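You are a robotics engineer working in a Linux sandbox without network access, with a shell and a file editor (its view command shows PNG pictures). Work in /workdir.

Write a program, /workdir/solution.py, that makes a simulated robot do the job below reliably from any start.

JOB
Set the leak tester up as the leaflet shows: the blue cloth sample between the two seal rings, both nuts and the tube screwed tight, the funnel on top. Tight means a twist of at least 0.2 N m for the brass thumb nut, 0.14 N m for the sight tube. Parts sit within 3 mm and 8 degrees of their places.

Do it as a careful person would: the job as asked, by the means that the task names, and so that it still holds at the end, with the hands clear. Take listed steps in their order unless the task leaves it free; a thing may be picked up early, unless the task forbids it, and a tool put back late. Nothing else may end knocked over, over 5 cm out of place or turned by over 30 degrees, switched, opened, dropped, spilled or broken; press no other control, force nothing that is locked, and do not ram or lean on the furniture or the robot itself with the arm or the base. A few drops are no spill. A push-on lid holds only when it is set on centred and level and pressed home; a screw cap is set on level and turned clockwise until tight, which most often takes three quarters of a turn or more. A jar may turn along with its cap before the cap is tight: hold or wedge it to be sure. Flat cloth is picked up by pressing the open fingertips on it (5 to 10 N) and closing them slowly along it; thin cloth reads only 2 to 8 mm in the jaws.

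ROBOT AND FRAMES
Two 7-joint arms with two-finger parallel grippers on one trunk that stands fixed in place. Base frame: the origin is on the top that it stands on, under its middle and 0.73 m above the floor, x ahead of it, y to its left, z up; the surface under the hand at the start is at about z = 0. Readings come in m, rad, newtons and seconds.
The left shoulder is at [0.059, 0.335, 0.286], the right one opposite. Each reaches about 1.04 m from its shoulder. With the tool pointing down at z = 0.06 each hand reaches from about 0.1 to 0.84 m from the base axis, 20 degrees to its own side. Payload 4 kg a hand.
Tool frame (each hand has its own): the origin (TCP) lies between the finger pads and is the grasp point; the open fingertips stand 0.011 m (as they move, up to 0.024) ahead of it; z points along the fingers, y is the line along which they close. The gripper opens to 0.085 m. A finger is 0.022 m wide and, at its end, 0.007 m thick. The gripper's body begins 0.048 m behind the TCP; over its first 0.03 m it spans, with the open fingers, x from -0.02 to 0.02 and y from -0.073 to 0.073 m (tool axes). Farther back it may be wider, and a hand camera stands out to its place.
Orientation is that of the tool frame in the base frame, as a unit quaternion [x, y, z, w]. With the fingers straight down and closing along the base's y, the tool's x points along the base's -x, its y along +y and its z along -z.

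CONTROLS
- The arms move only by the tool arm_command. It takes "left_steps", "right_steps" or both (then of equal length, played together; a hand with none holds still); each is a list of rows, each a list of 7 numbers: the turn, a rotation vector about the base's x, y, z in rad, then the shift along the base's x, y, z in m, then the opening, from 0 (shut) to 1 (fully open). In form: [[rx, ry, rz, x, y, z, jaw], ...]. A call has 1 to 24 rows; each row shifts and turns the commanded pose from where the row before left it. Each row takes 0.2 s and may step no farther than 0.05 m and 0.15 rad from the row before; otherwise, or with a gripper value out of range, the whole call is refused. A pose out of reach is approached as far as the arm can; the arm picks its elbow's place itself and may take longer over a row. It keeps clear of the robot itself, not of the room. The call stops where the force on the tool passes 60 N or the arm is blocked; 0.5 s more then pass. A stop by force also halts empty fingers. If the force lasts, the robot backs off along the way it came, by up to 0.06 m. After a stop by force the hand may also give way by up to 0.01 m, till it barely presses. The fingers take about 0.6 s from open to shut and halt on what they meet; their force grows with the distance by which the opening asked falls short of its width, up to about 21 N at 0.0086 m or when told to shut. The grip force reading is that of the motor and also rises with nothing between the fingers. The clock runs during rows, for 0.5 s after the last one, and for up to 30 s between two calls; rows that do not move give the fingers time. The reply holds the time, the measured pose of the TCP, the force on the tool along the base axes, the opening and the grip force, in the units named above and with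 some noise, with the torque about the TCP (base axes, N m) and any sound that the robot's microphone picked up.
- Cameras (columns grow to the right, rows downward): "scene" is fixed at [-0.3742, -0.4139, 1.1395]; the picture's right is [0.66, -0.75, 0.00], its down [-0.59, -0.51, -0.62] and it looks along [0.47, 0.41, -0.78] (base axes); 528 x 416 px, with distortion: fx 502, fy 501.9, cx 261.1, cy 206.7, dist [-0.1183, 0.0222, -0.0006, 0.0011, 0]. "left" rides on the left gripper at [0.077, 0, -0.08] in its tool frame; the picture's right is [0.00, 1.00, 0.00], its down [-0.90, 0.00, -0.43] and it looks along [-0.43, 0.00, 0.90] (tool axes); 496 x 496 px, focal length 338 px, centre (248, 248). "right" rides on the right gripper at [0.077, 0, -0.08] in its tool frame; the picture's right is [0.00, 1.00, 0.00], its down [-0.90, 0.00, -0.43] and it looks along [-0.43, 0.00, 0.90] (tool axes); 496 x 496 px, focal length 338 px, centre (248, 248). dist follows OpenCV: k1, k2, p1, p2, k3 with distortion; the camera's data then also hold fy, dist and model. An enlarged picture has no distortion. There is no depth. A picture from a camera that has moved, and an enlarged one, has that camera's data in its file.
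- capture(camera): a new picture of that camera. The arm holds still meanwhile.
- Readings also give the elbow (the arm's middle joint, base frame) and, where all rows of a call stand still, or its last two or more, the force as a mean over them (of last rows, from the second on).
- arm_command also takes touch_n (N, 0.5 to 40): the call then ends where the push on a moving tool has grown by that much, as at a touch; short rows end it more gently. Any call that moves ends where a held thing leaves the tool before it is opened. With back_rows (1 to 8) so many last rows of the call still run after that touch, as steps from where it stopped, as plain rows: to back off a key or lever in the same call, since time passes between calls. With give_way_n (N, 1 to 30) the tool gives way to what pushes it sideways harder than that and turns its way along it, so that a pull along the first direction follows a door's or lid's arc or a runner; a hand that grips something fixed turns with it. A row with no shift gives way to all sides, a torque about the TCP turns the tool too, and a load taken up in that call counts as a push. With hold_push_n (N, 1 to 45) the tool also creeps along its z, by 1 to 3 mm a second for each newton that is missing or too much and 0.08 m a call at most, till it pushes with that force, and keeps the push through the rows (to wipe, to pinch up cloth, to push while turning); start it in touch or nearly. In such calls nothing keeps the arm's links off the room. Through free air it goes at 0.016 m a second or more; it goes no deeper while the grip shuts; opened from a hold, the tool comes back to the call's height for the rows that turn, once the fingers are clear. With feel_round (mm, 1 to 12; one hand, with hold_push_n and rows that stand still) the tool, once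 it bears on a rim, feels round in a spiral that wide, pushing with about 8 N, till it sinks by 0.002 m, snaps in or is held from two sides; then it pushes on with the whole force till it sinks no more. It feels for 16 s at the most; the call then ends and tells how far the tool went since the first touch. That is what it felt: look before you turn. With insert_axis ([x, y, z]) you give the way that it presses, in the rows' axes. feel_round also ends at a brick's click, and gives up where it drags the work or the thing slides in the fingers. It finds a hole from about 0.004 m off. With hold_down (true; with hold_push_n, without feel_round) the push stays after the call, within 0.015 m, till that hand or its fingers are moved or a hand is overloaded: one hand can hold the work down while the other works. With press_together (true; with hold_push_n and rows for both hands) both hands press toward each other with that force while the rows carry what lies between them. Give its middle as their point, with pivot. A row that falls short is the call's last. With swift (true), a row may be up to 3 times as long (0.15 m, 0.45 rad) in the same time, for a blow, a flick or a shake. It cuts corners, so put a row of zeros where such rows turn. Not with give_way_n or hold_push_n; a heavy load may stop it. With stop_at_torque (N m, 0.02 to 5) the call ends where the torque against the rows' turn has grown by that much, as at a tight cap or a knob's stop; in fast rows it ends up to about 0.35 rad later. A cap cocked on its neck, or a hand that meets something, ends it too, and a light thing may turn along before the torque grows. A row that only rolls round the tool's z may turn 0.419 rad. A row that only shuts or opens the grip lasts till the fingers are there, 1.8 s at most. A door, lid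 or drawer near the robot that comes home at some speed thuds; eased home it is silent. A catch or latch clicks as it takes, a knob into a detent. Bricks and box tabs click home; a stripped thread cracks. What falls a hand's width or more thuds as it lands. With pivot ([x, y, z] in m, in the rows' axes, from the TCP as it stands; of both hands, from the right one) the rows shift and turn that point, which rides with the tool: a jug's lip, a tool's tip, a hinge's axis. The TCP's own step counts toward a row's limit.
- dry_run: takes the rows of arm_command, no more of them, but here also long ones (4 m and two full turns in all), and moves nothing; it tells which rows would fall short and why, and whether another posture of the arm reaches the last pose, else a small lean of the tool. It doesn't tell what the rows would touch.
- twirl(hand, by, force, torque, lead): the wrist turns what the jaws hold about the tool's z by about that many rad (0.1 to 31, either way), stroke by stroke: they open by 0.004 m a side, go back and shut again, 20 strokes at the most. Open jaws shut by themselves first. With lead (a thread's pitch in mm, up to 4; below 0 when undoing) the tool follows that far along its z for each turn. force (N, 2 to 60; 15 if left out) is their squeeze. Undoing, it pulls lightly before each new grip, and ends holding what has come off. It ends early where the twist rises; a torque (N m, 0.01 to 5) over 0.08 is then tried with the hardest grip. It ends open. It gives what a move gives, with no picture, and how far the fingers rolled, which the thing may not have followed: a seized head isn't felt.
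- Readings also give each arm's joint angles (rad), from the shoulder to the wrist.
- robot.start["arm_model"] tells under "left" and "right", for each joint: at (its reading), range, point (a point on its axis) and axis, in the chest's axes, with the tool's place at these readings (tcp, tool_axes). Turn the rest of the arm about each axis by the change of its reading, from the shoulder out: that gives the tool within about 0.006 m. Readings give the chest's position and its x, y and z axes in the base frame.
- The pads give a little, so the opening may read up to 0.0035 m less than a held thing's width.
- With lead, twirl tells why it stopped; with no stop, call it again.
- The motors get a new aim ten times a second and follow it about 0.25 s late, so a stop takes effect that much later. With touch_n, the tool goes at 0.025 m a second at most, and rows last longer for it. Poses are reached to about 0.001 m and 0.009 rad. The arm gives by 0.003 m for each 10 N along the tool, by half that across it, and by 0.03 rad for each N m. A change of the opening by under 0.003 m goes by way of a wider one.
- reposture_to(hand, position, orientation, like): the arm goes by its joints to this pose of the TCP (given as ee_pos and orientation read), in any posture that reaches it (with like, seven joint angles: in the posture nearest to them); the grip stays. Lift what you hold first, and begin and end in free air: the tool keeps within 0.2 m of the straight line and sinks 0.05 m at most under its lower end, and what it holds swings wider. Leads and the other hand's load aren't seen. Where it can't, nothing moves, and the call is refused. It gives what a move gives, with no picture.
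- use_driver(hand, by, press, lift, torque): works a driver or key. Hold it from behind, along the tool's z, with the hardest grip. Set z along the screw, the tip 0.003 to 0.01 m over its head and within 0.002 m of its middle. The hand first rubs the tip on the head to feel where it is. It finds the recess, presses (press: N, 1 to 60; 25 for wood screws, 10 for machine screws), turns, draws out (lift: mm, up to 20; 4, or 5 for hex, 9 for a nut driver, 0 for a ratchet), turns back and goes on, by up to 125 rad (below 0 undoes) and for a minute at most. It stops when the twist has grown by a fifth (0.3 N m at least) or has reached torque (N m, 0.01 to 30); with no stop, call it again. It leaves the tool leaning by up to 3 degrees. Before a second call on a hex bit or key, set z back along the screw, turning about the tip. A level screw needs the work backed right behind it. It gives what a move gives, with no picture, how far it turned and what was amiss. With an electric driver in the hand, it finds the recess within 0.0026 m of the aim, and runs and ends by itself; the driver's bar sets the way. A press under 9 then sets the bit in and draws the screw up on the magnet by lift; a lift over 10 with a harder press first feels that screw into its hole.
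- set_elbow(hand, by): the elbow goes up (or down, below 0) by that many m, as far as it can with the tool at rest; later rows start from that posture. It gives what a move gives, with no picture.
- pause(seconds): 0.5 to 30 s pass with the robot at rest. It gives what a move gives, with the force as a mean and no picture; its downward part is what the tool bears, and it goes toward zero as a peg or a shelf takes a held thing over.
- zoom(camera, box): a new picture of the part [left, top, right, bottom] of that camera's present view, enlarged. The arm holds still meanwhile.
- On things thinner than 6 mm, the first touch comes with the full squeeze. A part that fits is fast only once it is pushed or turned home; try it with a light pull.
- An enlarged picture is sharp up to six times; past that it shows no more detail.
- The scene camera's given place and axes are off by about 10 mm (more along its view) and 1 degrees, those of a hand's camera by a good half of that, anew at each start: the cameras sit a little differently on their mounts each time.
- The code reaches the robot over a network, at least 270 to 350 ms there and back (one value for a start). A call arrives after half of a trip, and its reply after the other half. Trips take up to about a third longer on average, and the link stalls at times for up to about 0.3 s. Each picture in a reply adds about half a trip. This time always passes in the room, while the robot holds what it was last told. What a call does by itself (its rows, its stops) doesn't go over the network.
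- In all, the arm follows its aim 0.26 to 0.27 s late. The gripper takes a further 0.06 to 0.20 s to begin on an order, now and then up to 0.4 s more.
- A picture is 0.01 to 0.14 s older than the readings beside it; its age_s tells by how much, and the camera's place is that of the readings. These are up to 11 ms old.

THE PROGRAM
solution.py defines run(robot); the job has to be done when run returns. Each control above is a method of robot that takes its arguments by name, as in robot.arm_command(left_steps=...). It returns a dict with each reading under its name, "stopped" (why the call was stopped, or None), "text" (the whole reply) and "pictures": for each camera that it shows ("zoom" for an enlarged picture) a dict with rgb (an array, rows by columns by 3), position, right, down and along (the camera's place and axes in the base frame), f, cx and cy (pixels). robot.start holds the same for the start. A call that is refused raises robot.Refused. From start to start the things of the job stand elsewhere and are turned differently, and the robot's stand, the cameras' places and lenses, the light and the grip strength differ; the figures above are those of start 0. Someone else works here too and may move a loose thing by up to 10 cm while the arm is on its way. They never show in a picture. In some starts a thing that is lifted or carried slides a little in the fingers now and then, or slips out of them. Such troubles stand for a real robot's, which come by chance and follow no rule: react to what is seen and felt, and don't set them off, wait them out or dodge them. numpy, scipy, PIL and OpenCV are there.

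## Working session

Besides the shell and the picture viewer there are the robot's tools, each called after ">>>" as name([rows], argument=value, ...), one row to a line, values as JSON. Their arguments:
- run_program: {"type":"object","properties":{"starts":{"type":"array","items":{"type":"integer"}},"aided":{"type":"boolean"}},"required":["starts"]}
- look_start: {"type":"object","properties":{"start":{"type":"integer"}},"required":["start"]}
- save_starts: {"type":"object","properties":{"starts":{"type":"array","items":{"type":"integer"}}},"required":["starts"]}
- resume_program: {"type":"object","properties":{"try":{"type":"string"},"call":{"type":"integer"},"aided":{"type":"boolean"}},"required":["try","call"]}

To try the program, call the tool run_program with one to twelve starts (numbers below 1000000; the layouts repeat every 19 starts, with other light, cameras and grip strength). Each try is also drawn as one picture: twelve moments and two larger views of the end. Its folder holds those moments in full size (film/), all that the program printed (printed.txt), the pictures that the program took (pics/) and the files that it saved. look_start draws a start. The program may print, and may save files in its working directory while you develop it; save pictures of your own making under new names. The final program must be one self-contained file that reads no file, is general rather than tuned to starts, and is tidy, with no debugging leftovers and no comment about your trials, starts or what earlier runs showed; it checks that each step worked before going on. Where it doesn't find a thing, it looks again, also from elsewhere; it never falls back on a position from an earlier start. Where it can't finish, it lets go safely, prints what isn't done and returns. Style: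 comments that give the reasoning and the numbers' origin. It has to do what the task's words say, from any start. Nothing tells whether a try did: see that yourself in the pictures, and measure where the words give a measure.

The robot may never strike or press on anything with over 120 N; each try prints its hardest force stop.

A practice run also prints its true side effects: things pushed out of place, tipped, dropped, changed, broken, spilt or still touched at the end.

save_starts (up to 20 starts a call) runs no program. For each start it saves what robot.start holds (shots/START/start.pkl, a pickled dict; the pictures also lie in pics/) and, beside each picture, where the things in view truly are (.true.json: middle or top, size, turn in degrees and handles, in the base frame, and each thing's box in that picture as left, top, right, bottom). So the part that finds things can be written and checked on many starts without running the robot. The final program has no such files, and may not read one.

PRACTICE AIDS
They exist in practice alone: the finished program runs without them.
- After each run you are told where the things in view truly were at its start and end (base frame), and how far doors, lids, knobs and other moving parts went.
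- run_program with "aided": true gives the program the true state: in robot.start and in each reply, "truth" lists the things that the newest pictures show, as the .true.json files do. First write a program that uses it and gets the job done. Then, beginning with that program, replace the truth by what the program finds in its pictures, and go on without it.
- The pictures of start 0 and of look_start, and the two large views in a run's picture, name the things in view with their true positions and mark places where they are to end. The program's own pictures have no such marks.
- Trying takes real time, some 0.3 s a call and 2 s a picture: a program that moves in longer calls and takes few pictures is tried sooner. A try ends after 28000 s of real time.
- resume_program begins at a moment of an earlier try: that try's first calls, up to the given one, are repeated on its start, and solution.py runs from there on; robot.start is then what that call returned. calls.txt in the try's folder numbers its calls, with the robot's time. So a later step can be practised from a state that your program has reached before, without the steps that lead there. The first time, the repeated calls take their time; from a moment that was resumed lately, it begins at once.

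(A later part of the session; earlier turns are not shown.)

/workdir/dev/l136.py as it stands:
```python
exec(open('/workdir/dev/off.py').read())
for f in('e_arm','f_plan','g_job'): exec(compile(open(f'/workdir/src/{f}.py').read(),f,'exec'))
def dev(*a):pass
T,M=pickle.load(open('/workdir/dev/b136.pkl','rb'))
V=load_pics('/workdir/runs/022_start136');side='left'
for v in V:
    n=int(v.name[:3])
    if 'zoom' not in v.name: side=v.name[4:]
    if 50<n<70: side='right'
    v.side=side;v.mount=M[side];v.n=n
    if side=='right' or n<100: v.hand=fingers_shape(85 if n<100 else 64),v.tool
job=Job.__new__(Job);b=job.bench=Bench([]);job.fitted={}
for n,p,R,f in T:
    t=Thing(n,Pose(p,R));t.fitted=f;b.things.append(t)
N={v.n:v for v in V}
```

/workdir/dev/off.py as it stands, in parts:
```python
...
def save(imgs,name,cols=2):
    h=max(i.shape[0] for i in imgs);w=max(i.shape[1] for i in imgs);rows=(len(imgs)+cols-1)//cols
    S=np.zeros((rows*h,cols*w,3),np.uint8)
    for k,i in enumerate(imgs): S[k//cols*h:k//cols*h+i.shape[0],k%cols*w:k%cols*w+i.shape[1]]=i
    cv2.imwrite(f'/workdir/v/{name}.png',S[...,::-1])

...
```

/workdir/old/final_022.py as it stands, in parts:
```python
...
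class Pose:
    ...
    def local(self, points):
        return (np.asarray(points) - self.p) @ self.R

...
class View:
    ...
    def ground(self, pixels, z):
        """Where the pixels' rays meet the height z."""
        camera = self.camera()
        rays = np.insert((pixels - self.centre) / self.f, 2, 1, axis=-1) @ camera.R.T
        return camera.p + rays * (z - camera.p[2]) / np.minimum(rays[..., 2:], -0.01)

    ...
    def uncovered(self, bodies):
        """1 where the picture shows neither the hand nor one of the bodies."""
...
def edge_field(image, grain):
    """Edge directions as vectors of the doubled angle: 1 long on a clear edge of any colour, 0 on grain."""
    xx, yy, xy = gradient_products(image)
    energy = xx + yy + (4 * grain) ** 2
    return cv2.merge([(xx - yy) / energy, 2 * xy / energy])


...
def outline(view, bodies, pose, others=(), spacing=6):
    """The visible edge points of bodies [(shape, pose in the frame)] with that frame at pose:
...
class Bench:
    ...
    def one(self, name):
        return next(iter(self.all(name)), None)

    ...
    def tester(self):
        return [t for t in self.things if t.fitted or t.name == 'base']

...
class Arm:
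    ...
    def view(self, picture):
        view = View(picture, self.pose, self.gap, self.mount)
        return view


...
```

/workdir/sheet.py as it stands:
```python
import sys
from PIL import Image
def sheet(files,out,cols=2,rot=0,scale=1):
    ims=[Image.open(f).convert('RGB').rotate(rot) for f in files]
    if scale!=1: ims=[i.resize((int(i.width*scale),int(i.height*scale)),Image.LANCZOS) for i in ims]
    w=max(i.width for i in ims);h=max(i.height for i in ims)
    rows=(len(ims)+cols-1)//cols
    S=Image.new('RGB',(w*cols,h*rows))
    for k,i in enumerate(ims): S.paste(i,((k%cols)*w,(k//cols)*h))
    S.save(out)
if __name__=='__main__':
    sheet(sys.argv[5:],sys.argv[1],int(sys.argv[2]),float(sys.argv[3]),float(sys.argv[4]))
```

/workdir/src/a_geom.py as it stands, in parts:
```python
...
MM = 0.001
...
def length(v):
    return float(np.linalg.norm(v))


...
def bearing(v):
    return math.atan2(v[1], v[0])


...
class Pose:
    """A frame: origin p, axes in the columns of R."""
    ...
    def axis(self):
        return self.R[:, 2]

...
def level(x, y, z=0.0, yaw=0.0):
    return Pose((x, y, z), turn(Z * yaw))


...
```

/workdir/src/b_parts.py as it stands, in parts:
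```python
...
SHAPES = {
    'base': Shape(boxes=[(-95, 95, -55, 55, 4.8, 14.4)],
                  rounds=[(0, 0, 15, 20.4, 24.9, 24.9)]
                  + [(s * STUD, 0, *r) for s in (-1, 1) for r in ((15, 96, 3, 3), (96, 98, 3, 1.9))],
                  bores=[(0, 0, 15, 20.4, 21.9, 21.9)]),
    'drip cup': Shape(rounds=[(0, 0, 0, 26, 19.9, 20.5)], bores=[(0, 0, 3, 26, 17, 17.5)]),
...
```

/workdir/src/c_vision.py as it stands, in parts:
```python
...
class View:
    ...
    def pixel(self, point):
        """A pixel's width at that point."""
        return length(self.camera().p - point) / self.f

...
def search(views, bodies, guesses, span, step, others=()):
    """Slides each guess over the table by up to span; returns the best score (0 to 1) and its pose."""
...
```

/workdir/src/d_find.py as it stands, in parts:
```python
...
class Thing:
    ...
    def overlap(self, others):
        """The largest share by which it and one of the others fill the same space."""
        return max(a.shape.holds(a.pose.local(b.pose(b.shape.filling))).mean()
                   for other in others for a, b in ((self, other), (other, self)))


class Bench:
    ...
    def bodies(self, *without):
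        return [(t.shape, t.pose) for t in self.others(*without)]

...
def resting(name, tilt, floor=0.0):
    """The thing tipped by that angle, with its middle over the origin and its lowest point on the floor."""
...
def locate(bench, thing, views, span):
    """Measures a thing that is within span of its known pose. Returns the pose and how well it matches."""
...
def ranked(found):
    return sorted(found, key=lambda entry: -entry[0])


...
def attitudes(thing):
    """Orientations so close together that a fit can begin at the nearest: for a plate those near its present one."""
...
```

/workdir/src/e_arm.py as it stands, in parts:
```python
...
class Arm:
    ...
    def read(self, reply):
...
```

View /workdir/v/s136d.png

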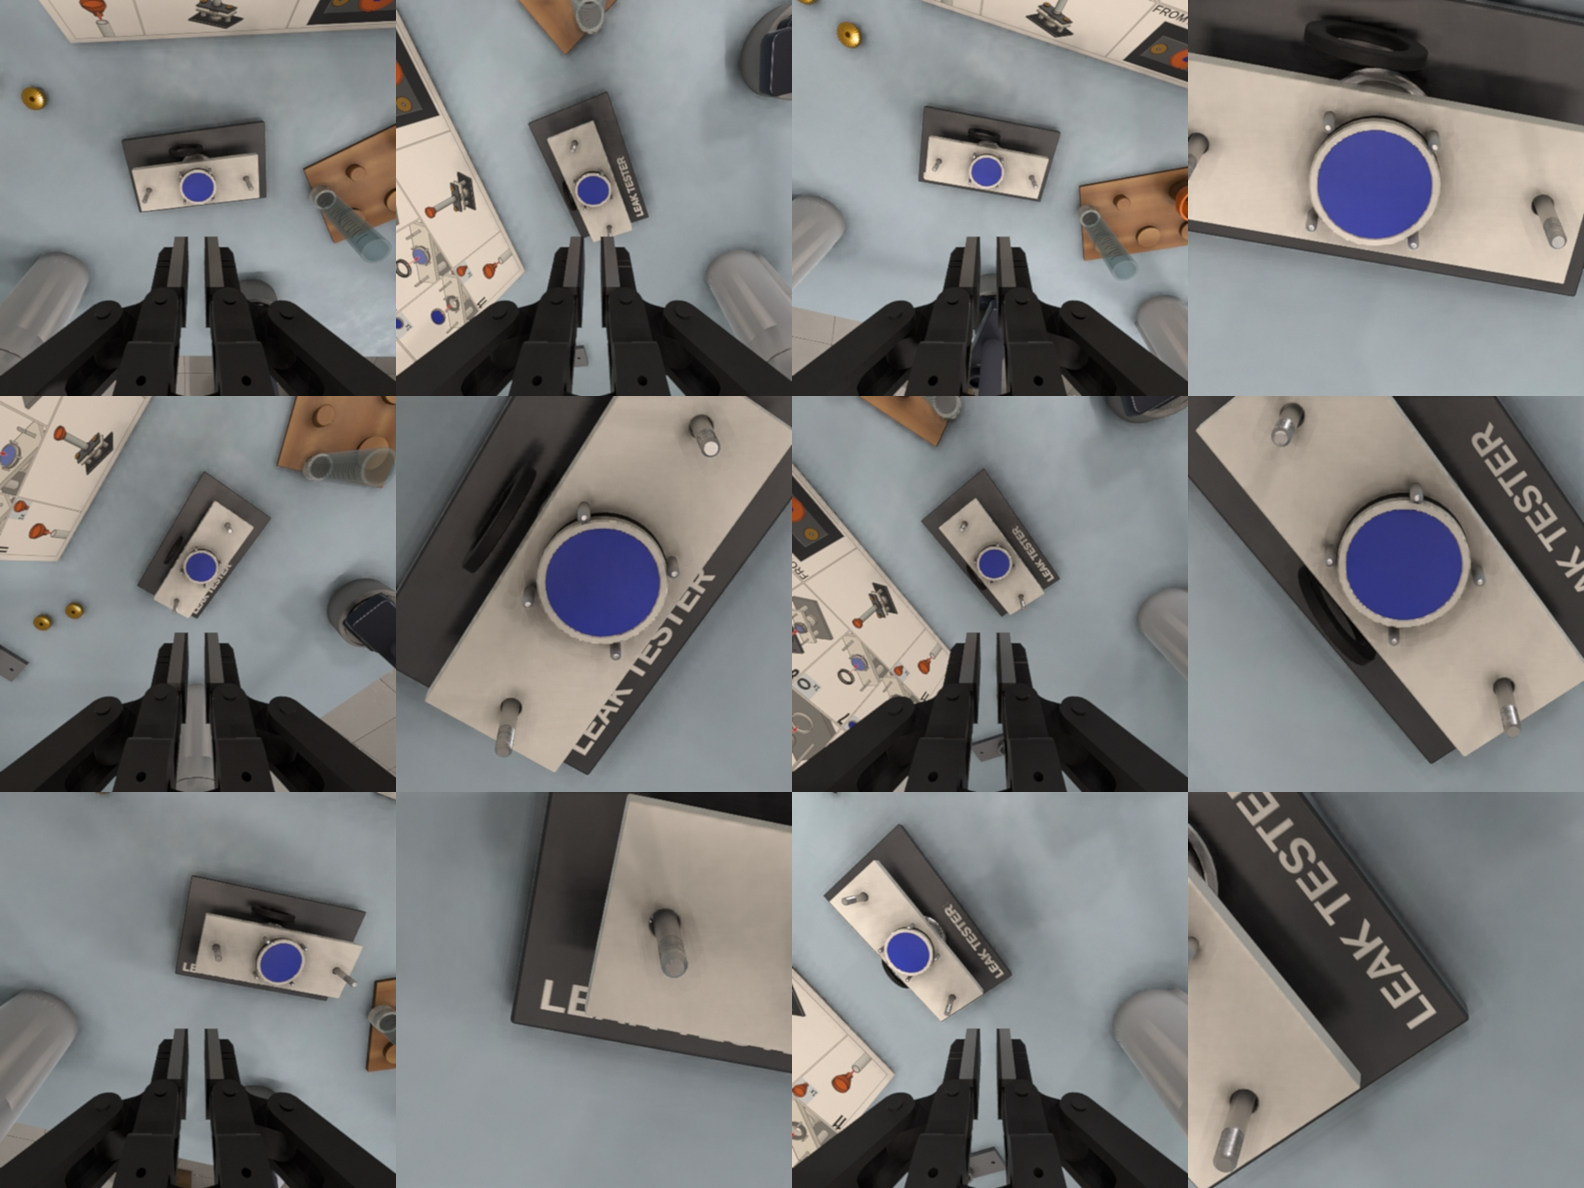

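```bash
cd /workdir; cat > dev/q6.py <<'E'
exec(open('/workdir/dev/l136.py').read())
W=[N[k] for k in(475,480,484)];E=[N[k] for k in(476,481,485)]
name='seal ring';shape=SHAPES[name];body=[(shape,Pose())]
middle=np.array([.288,.108,.042])
others=[(s,p) for s,p in b.bodies() if length(p(s.middle)-middle)<s.size/2+.15]
for views in(W,E):
    t0=time.time()
    G=[level(*middle[:2],0,yaw)*resting(name,math.pi/2,fl) for yaw in np.arange(0,math.pi,.1) for fl in(0,.015)]
    r=ranked(search(views,body,[g],.015,1*MM,others) for g in G)
    print(time.time()-t0)
    for m,p in r[:6]:
        t=Thing(name,p);t.pose,mm=locate(b,t,E,4*MM)
        print(round(m,2),(p(shape.middle)*1e3).round(),round(bearing(p.axis),2),'->',round(mm/.86,2),(t.middle*1e3).round(),t.pose.axis.round(2),round(t.overlap(b.things),2))
    G=[Pose(middle+Z*rise-R@shape.middle,R) for R in attitudes(Thing(name,Pose())) for rise in(-.008,0,.008)]
    r=ranked(search(views,body,[g],.012,1.5*MM,others) for g in G)
    print(time.time()-t0,len(G))
    for m,p in r[:10]:
        t=Thing(name,p);ov=t.overlap(b.things);t.pose,mm=locate(b,t,E,4*MM)
        print(round(m,2),(p(shape.middle)*1e3).round(),p.axis.round(2),round(ov,2),'->',round(mm/.86,2),(t.middle*1e3).round(),t.pose.axis.round(2),round(t.overlap(b.things),2))
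E
OMP_NUM_THREADS=1 python3 dev/q6.py
```

```text
1.9186933040618896
0.5 [277. 110.  37.] 0.1 -> 0.35 [274. 104.  36.] [0.99 0.04 0.12] 0.09
0.5 [277. 110.  37.] 0.2 -> 0.45 [273. 106.  35.] [0.98 0.12 0.13] 0.09
0.48 [275. 120.  22.] 0.2 -> 0.09 [272. 120.  19.] [0.93 0.36 0.06] 0.15
0.48 [275. 106.  37.] 0.3 -> 0.6 [272. 107.  34.] [0.95 0.3  0.01] 0.1
0.45 [277. 112.  22.] 0.3 -> 0.25 [272. 112.  22.] [ 0.96  0.25 -0.16] 0.24
0.43 [275. 116.  22.] 0.1 -> 0.04 [272. 113.  26.] [ 0.99  0.11 -0.01] 0.28
11.034894227981567 324
0.52 [276. 111.  50.] [-0.98 -0.06  0.17] 0.17 -> 0.61 [276. 106.  52.] [-0.96 -0.13  0.25] 0.18
0.52 [276. 108.  42.] [ 0.98  0.   -0.17] 0.26 -> 0.17 [273. 102.  42.] [ 0.99  0.05 -0.16] 0.28
0.52 [276. 106.  42.] [-0.98 -0.06  0.17] 0.28 -> 0.12 [273. 102.  42.] [-0.98 -0.12  0.17] 0.28
0.52 [279. 118.  34.] [-0.98 -0.06  0.17] 0.05 -> 0.27 [278. 115.  31.] [-0.99  0.02  0.12] 0.19
0.49 [276. 115.  34.] [ 0.92  0.34 -0.17] 0.11 -> 0.48 [271. 112.  34.] [ 0.91  0.4  -0.12] 0.1
0.49 [277. 112.  42.] [ 0.92  0.34 -0.17] 0.13 -> 0.55 [276. 109.  42.] [ 0.96  0.23 -0.16] 0.27
0.49 [277. 108.  50.] [ 0.98  0.   -0.17] 0.14 -> 0.54 [275. 101.  46.] [ 0.98 -0.03 -0.22] 0.27
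0.47 [280. 105.  34.] [ 0.98  0.   -0.17] 0.13 -> 0.3 [278. 100.  33.] [ 0.98 -0.08 -0.19] 0.08
0.45 [277. 111.  42.] [-0.9  -0.39  0.17] 0.16 -> 0.51 [275. 109.  37.] [-0.96 -0.22  0.18] 0.1
0.45 [276. 106.  34.] [-0.9  -0.39  0.17] 0.13 -> 0.39 [270. 111.  33.] [-0.87 -0.48  0.08] 0.11
4.241357088088989
0.46 [290. 111.  37.] 0.1 -> 0.59 [290. 111.  37.] [ 0.99  0.11 -0.01] 0.0
0.39 [292. 111.  37.] 0.2 -> 0.59 [290. 111.  37.] [ 0.99  0.11 -0.01] 0.0
0.37 [277. 107.  22.] 0.1 -> 0.24 [274. 106.  29.] [1.   0.05 0.07] 0.27
0.37 [276. 114.  22.] 0.2 -> 0.03 [270. 112.  16.] [0.96 0.28 0.01] 0.14
0.36 [278. 110.  22.] 0.3 -> 0.35 [271. 107.  12.] [ 0.94  0.31 -0.15] 0.17
0.35 [279. 101.  37.] 0.3 -> 0.44 [276. 101.  40.] [0.98 0.21 0.02] 0.22
20.282973527908325 324
0.4 [276. 105.  42.] [-0.98 -0.06  0.17] 0.28 -> 0.16 [273. 102.  42.] [-0.98 -0.12  0.17] 0.28
0.38 [276. 106.  50.] [ 0.98  0.   -0.17] 0.17 -> 0.61 [276. 104.  51.] [ 0.96  0.13 -0.26] 0.18
0.38 [276. 105.  50.] [-0.98 -0.06  0.17] 0.17 -> 0.6 [276. 104.  51.] [-0.96 -0.13  0.27] 0.17
0.38 [277. 115.  34.] [ 0.98  0.   -0.17] 0.07 -> 0.0 [273. 113.   3.] [0. 0. 1.] 0.0
0.37 [280. 105.  34.] [-0.98 -0.06  0.17] 0.1 -> 0.28 [278. 101.  32.] [-0.98  0.07  0.17] 0.13
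0.37 [276. 102.  42.] [ 0.98  0.   -0.17] 0.27 -> 0.22 [273.  98.  42.] [ 0.98  0.06 -0.17] 0.28
0.37 [277. 106.  34.] [ 0.92  0.34 -0.17] 0.13 -> 0.38 [272. 111.  36.] [ 0.91  0.4  -0.11] 0.11
0.36 [277. 108.  34.] [-0.9  -0.39  0.17] 0.13 -> 0.43 [274. 112.  30.] [-0.89 -0.41  0.22] 0.22
0.35 [277. 110.  42.] [ 0.92  0.34 -0.17] 0.17 -> 0.55 [276. 109.  42.] [ 0.96  0.23 -0.16] 0.27
0.33 [277. 114.  42.] [-0.9  -0.39  0.17] 0.13 -> 0.36 [274. 110.  33.] [-0.88 -0.43  0.17] 0.13
```

```bash
cd /workdir; cat > dev/q7.py <<'E'
exec(open('/workdir/dev/l136.py').read())
def hollow(v,p):
    g=np.log(v.image.sum(2)+15);k=2*int(round(.006/v.pixel(p)))+1
    return cv2.morphologyEx(g,cv2.MORPH_BLACKHAT,cv2.getStructuringElement(cv2.MORPH_ELLIPSE,(k,k)))
p=np.array([.29,.111,.037])
V=[N[k] for k in(475,480,484,469,476,481,485,472)]
save([np.repeat((np.clip(hollow(v,p)/.6,0,1)*255).astype(np.uint8)[...,None],3,2) for v in V],'q7',4)
E
OMP_NUM_THREADS=1 python3 dev/q7.py
```

```text
(no output)
```

View /workdir/v/q7.png

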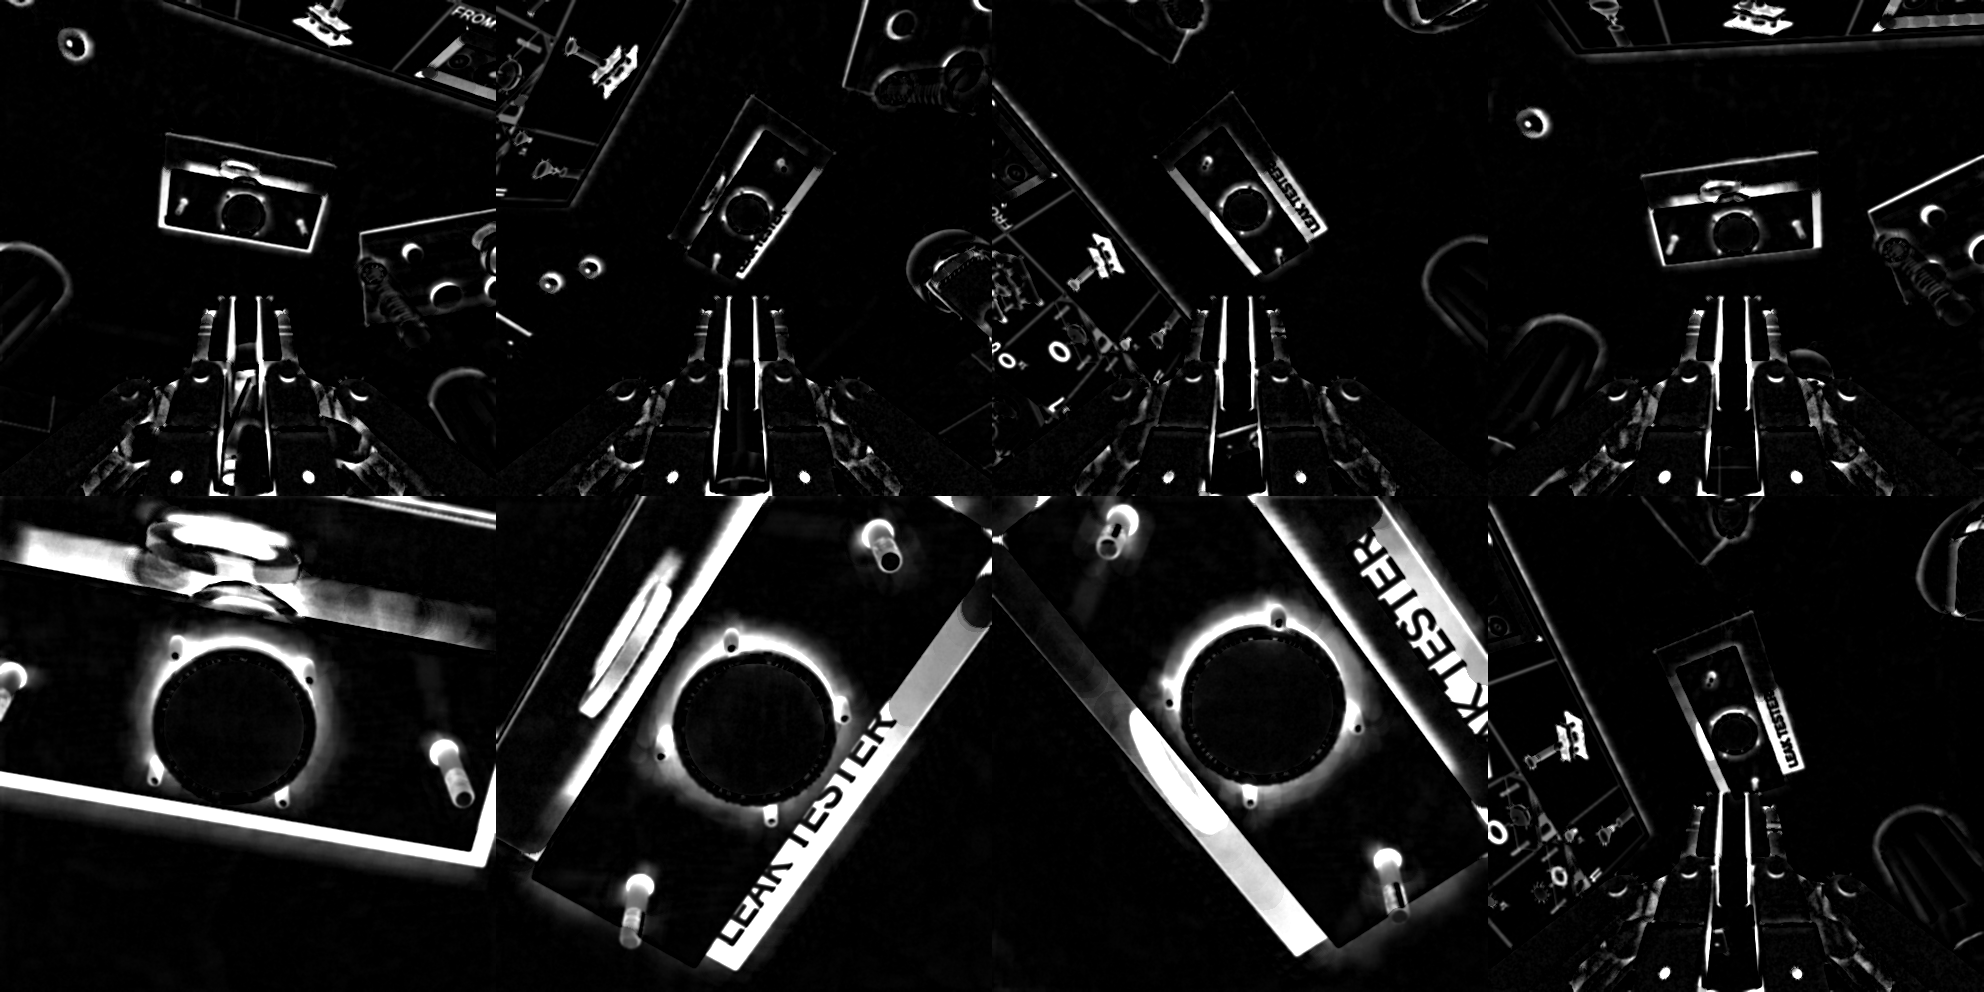

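```bash
cd /workdir
cat > dev/q8.py <<'E'
exec(open('/workdir/dev/l136.py').read())
import copy
def unexplained(view, bodies, above):
    _, pixels, _ = outline(view, bodies, Pose(), spacing=2)
    mask = np.ones(view.size[::-1], np.float32)
    mask[tuple(pixels.round().astype(int).T[::-1])] = 0
    mm = MM / view.pixel(view.ground(view.centre, 0.03))
    mask = cv2.erode(mask, np.ones((2 * round(1.2 * mm) + 1,) * 2)) * view.uncovered(above)
    other = copy.copy(view)
    f=view.field
    if SHARP:
        fine=edge_field(view.image-cv2.GaussianBlur(view.image,(0,0),SHARP*mm),view.grain);f=fine
    other.field = f * mask[..., None]
    return other
def stranded(bench,name,views):
    base,shape=bench.one('base'),SHAPES[name];body=[(shape,Pose())]
    known=bench.bodies();above=[(t.shape,t.pose) for t in bench.tester() if t.pose.p[2]>.05]
    views=[unexplained(v,[(t.shape,t.pose) for t in bench.tester()],above) for v in views]
    save([np.repeat((np.linalg.norm(v.field,axis=2)*255).astype(np.uint8)[...,None],3,2) for v in views],'q8_%d'%SHARP,3)
    rests=[level(0,0,0,yaw)*resting(name,tilt,.015) for tilt in np.radians([0,45,60,75,90]) for yaw in np.arange(0,2*math.pi,.2/max(math.sin(tilt),.01))]
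    t0=time.time()
    G=[base.pose*level(x*MM,y*MM)*r for x in(-75,-25,25,75) for y in(-42,42) for r in rests]
    r=ranked(search(views,body,[g],.025,1.5*MM) for g in G)
    print(len(G),time.time()-t0)
    out=[]
    for m,p in r[:60]:
        t=Thing(name,p);ov=t.overlap(bench.things)
        if ov>.1: continue
        t.pose,mm=locate(bench,t,views,3*MM)
        print(round(m,2),(base.pose.local(p(shape.middle))*1e3).round(),p.axis.round(2),round(ov,2),'->',round(mm/.86,2),(base.pose.local(t.middle)*1e3).round(),t.pose.axis.round(2),round(t.overlap(b.things),2))
        out.append(t)
        if len(out)>11:break
SHARP=int(sys.argv[1])
stranded(b,'seal ring',[N[k] for k in(476,481,485)])
E
(OMP_NUM_THREADS=1 python3 dev/q8.py 0 > /tmp/a.txt &  OMP_NUM_THREADS=1 python3 dev/q8.py 2 > /tmp/b.txt; wait); cat /tmp/a.txt /tmp/b.txt; python3 sheet.py v/q8.png 1 0 1 v/q8_0.png v/q8_2.png
```

```text
920 67.65746140480042
0.3 [-9. 40. 37.] [-0.97 -0.23  0.  ] 0.0 -> 0.34 [-10.  39.  37.] [-0.98 -0.21  0.01] 0.0
0.27 [-12.  37.  37.] [0.99 0.17 0.  ] 0.0 -> 0.53 [-10.  37.  37.] [ 0.99  0.11 -0.01] 0.0
0.26 [-10.  43.  37.] [-1.   -0.03  0.  ] 0.0 -> 0.34 [-10.  41.  37.] [-0.99 -0.13  0.06] 0.0
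0.25 [-10.  40.  37.] [ 1.   -0.03  0.  ] 0.0 -> 0.31 [-10.  39.  38.] [1.   0.03 0.01] 0.0
0.23 [ 4. 42. 37.] [0.99 0.17 0.  ] 0.0 -> 0.23 [ 1. 40. 33.] [ 0.99  0.13 -0.07] 0.07
0.22 [ 1. 41. 37.] [-0.97 -0.23  0.  ] 0.0 -> 0.3 [-2. 40. 33.] [-0.99 -0.13  0.06] 0.07
0.21 [-11.  37.  37.] [-0.95 -0.18  0.26] 0.0 -> 0.31 [-11.  38.  35.] [-0.96 -0.12  0.25] 0.01
0.21 [ 2. 38. 37.] [-0.95 -0.18  0.26] 0.0 -> 0.29 [-0. 37.  3.] [-0. -0.  1.] 0.0
0.21 [ 5. 40. 37.] [-1.   -0.03  0.  ] 0.0 -> 0.23 [ 3. 40. 32.] [-0.99 -0.12  0.07] 0.1
0.2 [55. 39. 37.] [-0.95 -0.18  0.26] 0.0 -> 0.2 [50. 38. 40.] [-0.97 -0.12  0.21] 0.0
0.2 [-0. 36. 37.] [ 1.   -0.03  0.  ] 0.0 -> 0.34 [-7. 37. 35.] [ 1.    0.06 -0.04] 0.01
0.2 [-14.  37.  37.] [0.93 0.36 0.  ] 0.0 -> 0.26 [-14.  37.   3.] [-0. -0.  1.] 0.0
920 67.06108021736145
0.28 [-12.  37.  37.] [0.99 0.17 0.  ] 0.0 -> 0.49 [-10.  37.  37.] [ 0.99  0.11 -0.01] 0.0
0.24 [-10.  38.  37.] [-1.   -0.03  0.  ] 0.0 -> 0.49 [-10.  37.  37.] [-0.99 -0.11  0.01] 0.0
0.23 [-10.  38.  37.] [-0.97 -0.23  0.  ] 0.0 -> 0.31 [-10.  39.  37.] [-0.98 -0.21  0.01] 0.0
0.23 [-10.  40.  37.] [ 1.   -0.03  0.  ] 0.0 -> 0.3 [-10.  39.  38.] [1.   0.04 0.  ] 0.0
0.23 [75. 45. 37.] [ 0.33 -0.94  0.  ] 0.0 -> -0.02 [75. 44. 37.] [ 0.16 -0.99 -0.04] 0.0
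0.22 [-56. -45.  37.] [-0.95 -0.18  0.26] 0.0 -> 0.12 [-53. -42.  43.] [-0.95 -0.13  0.28] 0.0
0.22 [ 59. -47.  37.] [-0.95 -0.18  0.26] 0.0 -> 0.06 [ 65. -49.  30.] [-0.93 -0.26  0.27] 0.1
0.22 [-60. -46.  37.] [-0.97  0.02  0.26] 0.0 -> 0.17 [-57. -43.  40.] [-0.95 -0.11  0.29] 0.0
0.22 [-0. 36. 37.] [-1.   -0.03  0.  ] 0.0 -> 0.27 [-5. 37. 35.] [-1.   -0.02  0.05] 0.03
0.21 [-0. 36. 37.] [0.99 0.17 0.  ] 0.0 -> 0.33 [-3. 36. 33.] [ 0.99  0.12 -0.07] 0.07
0.21 [-10. -46.  37.] [-0.95 -0.18  0.26] 0.0 -> 0.21 [-11. -43.  39.] [-0.95 -0.13  0.27] 0.0
0.21 [ 64. -44.  35.] [-0.87 -0.04  0.5 ] 0.0 -> 0.04 [ 59. -39.  39.] [-0.85 -0.12  0.52] 0.01
```

View /workdir/v/q8.png

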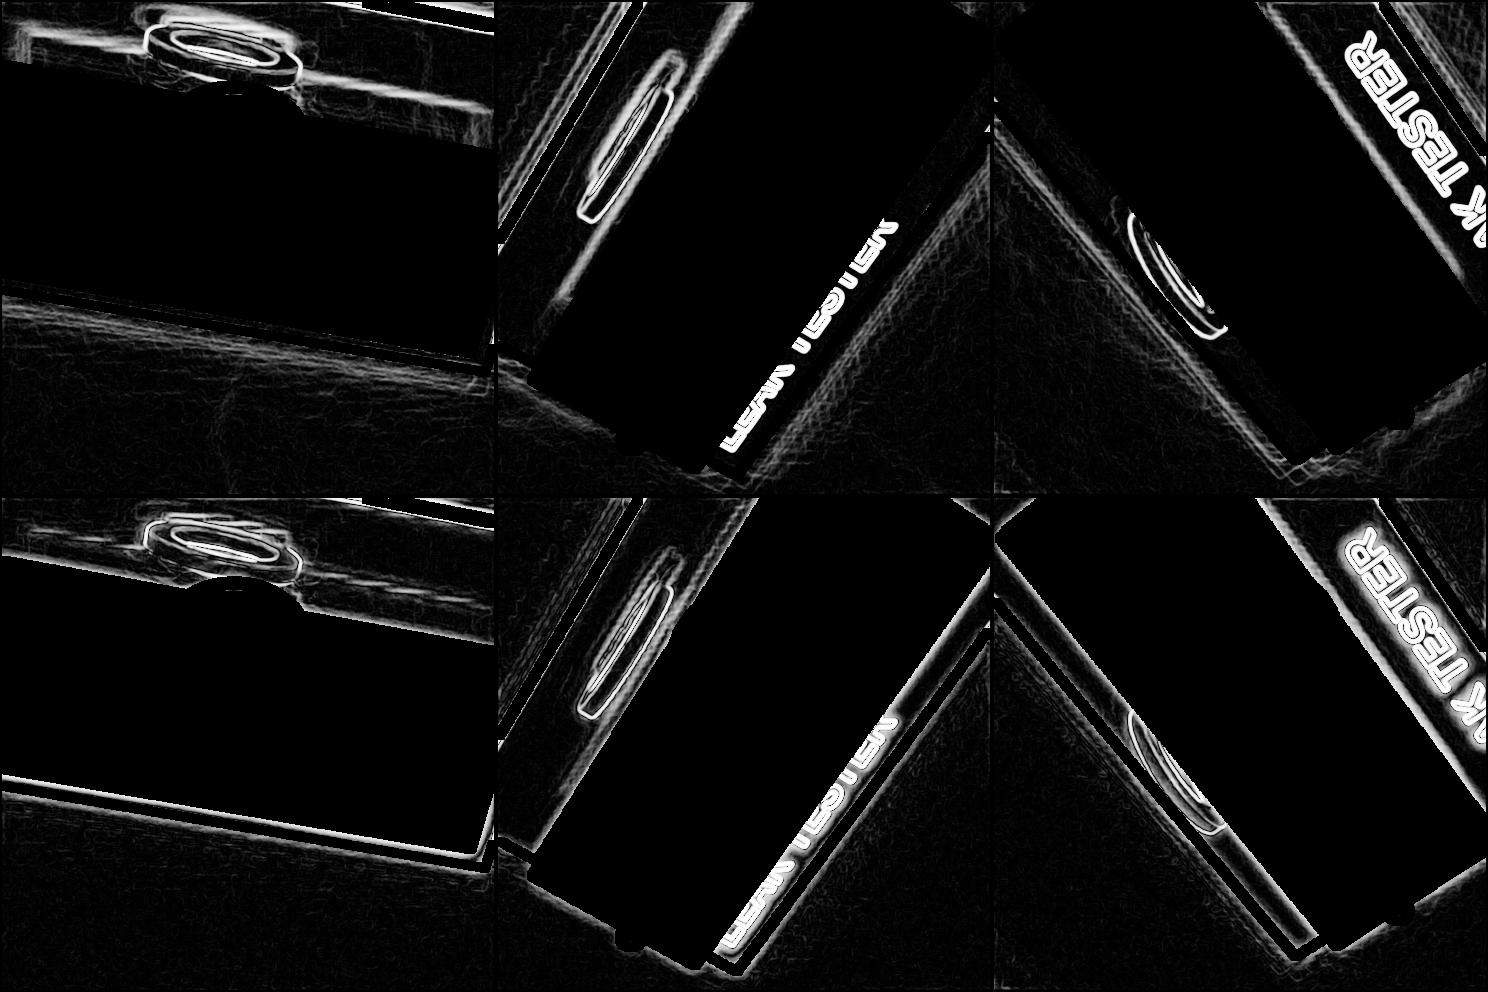

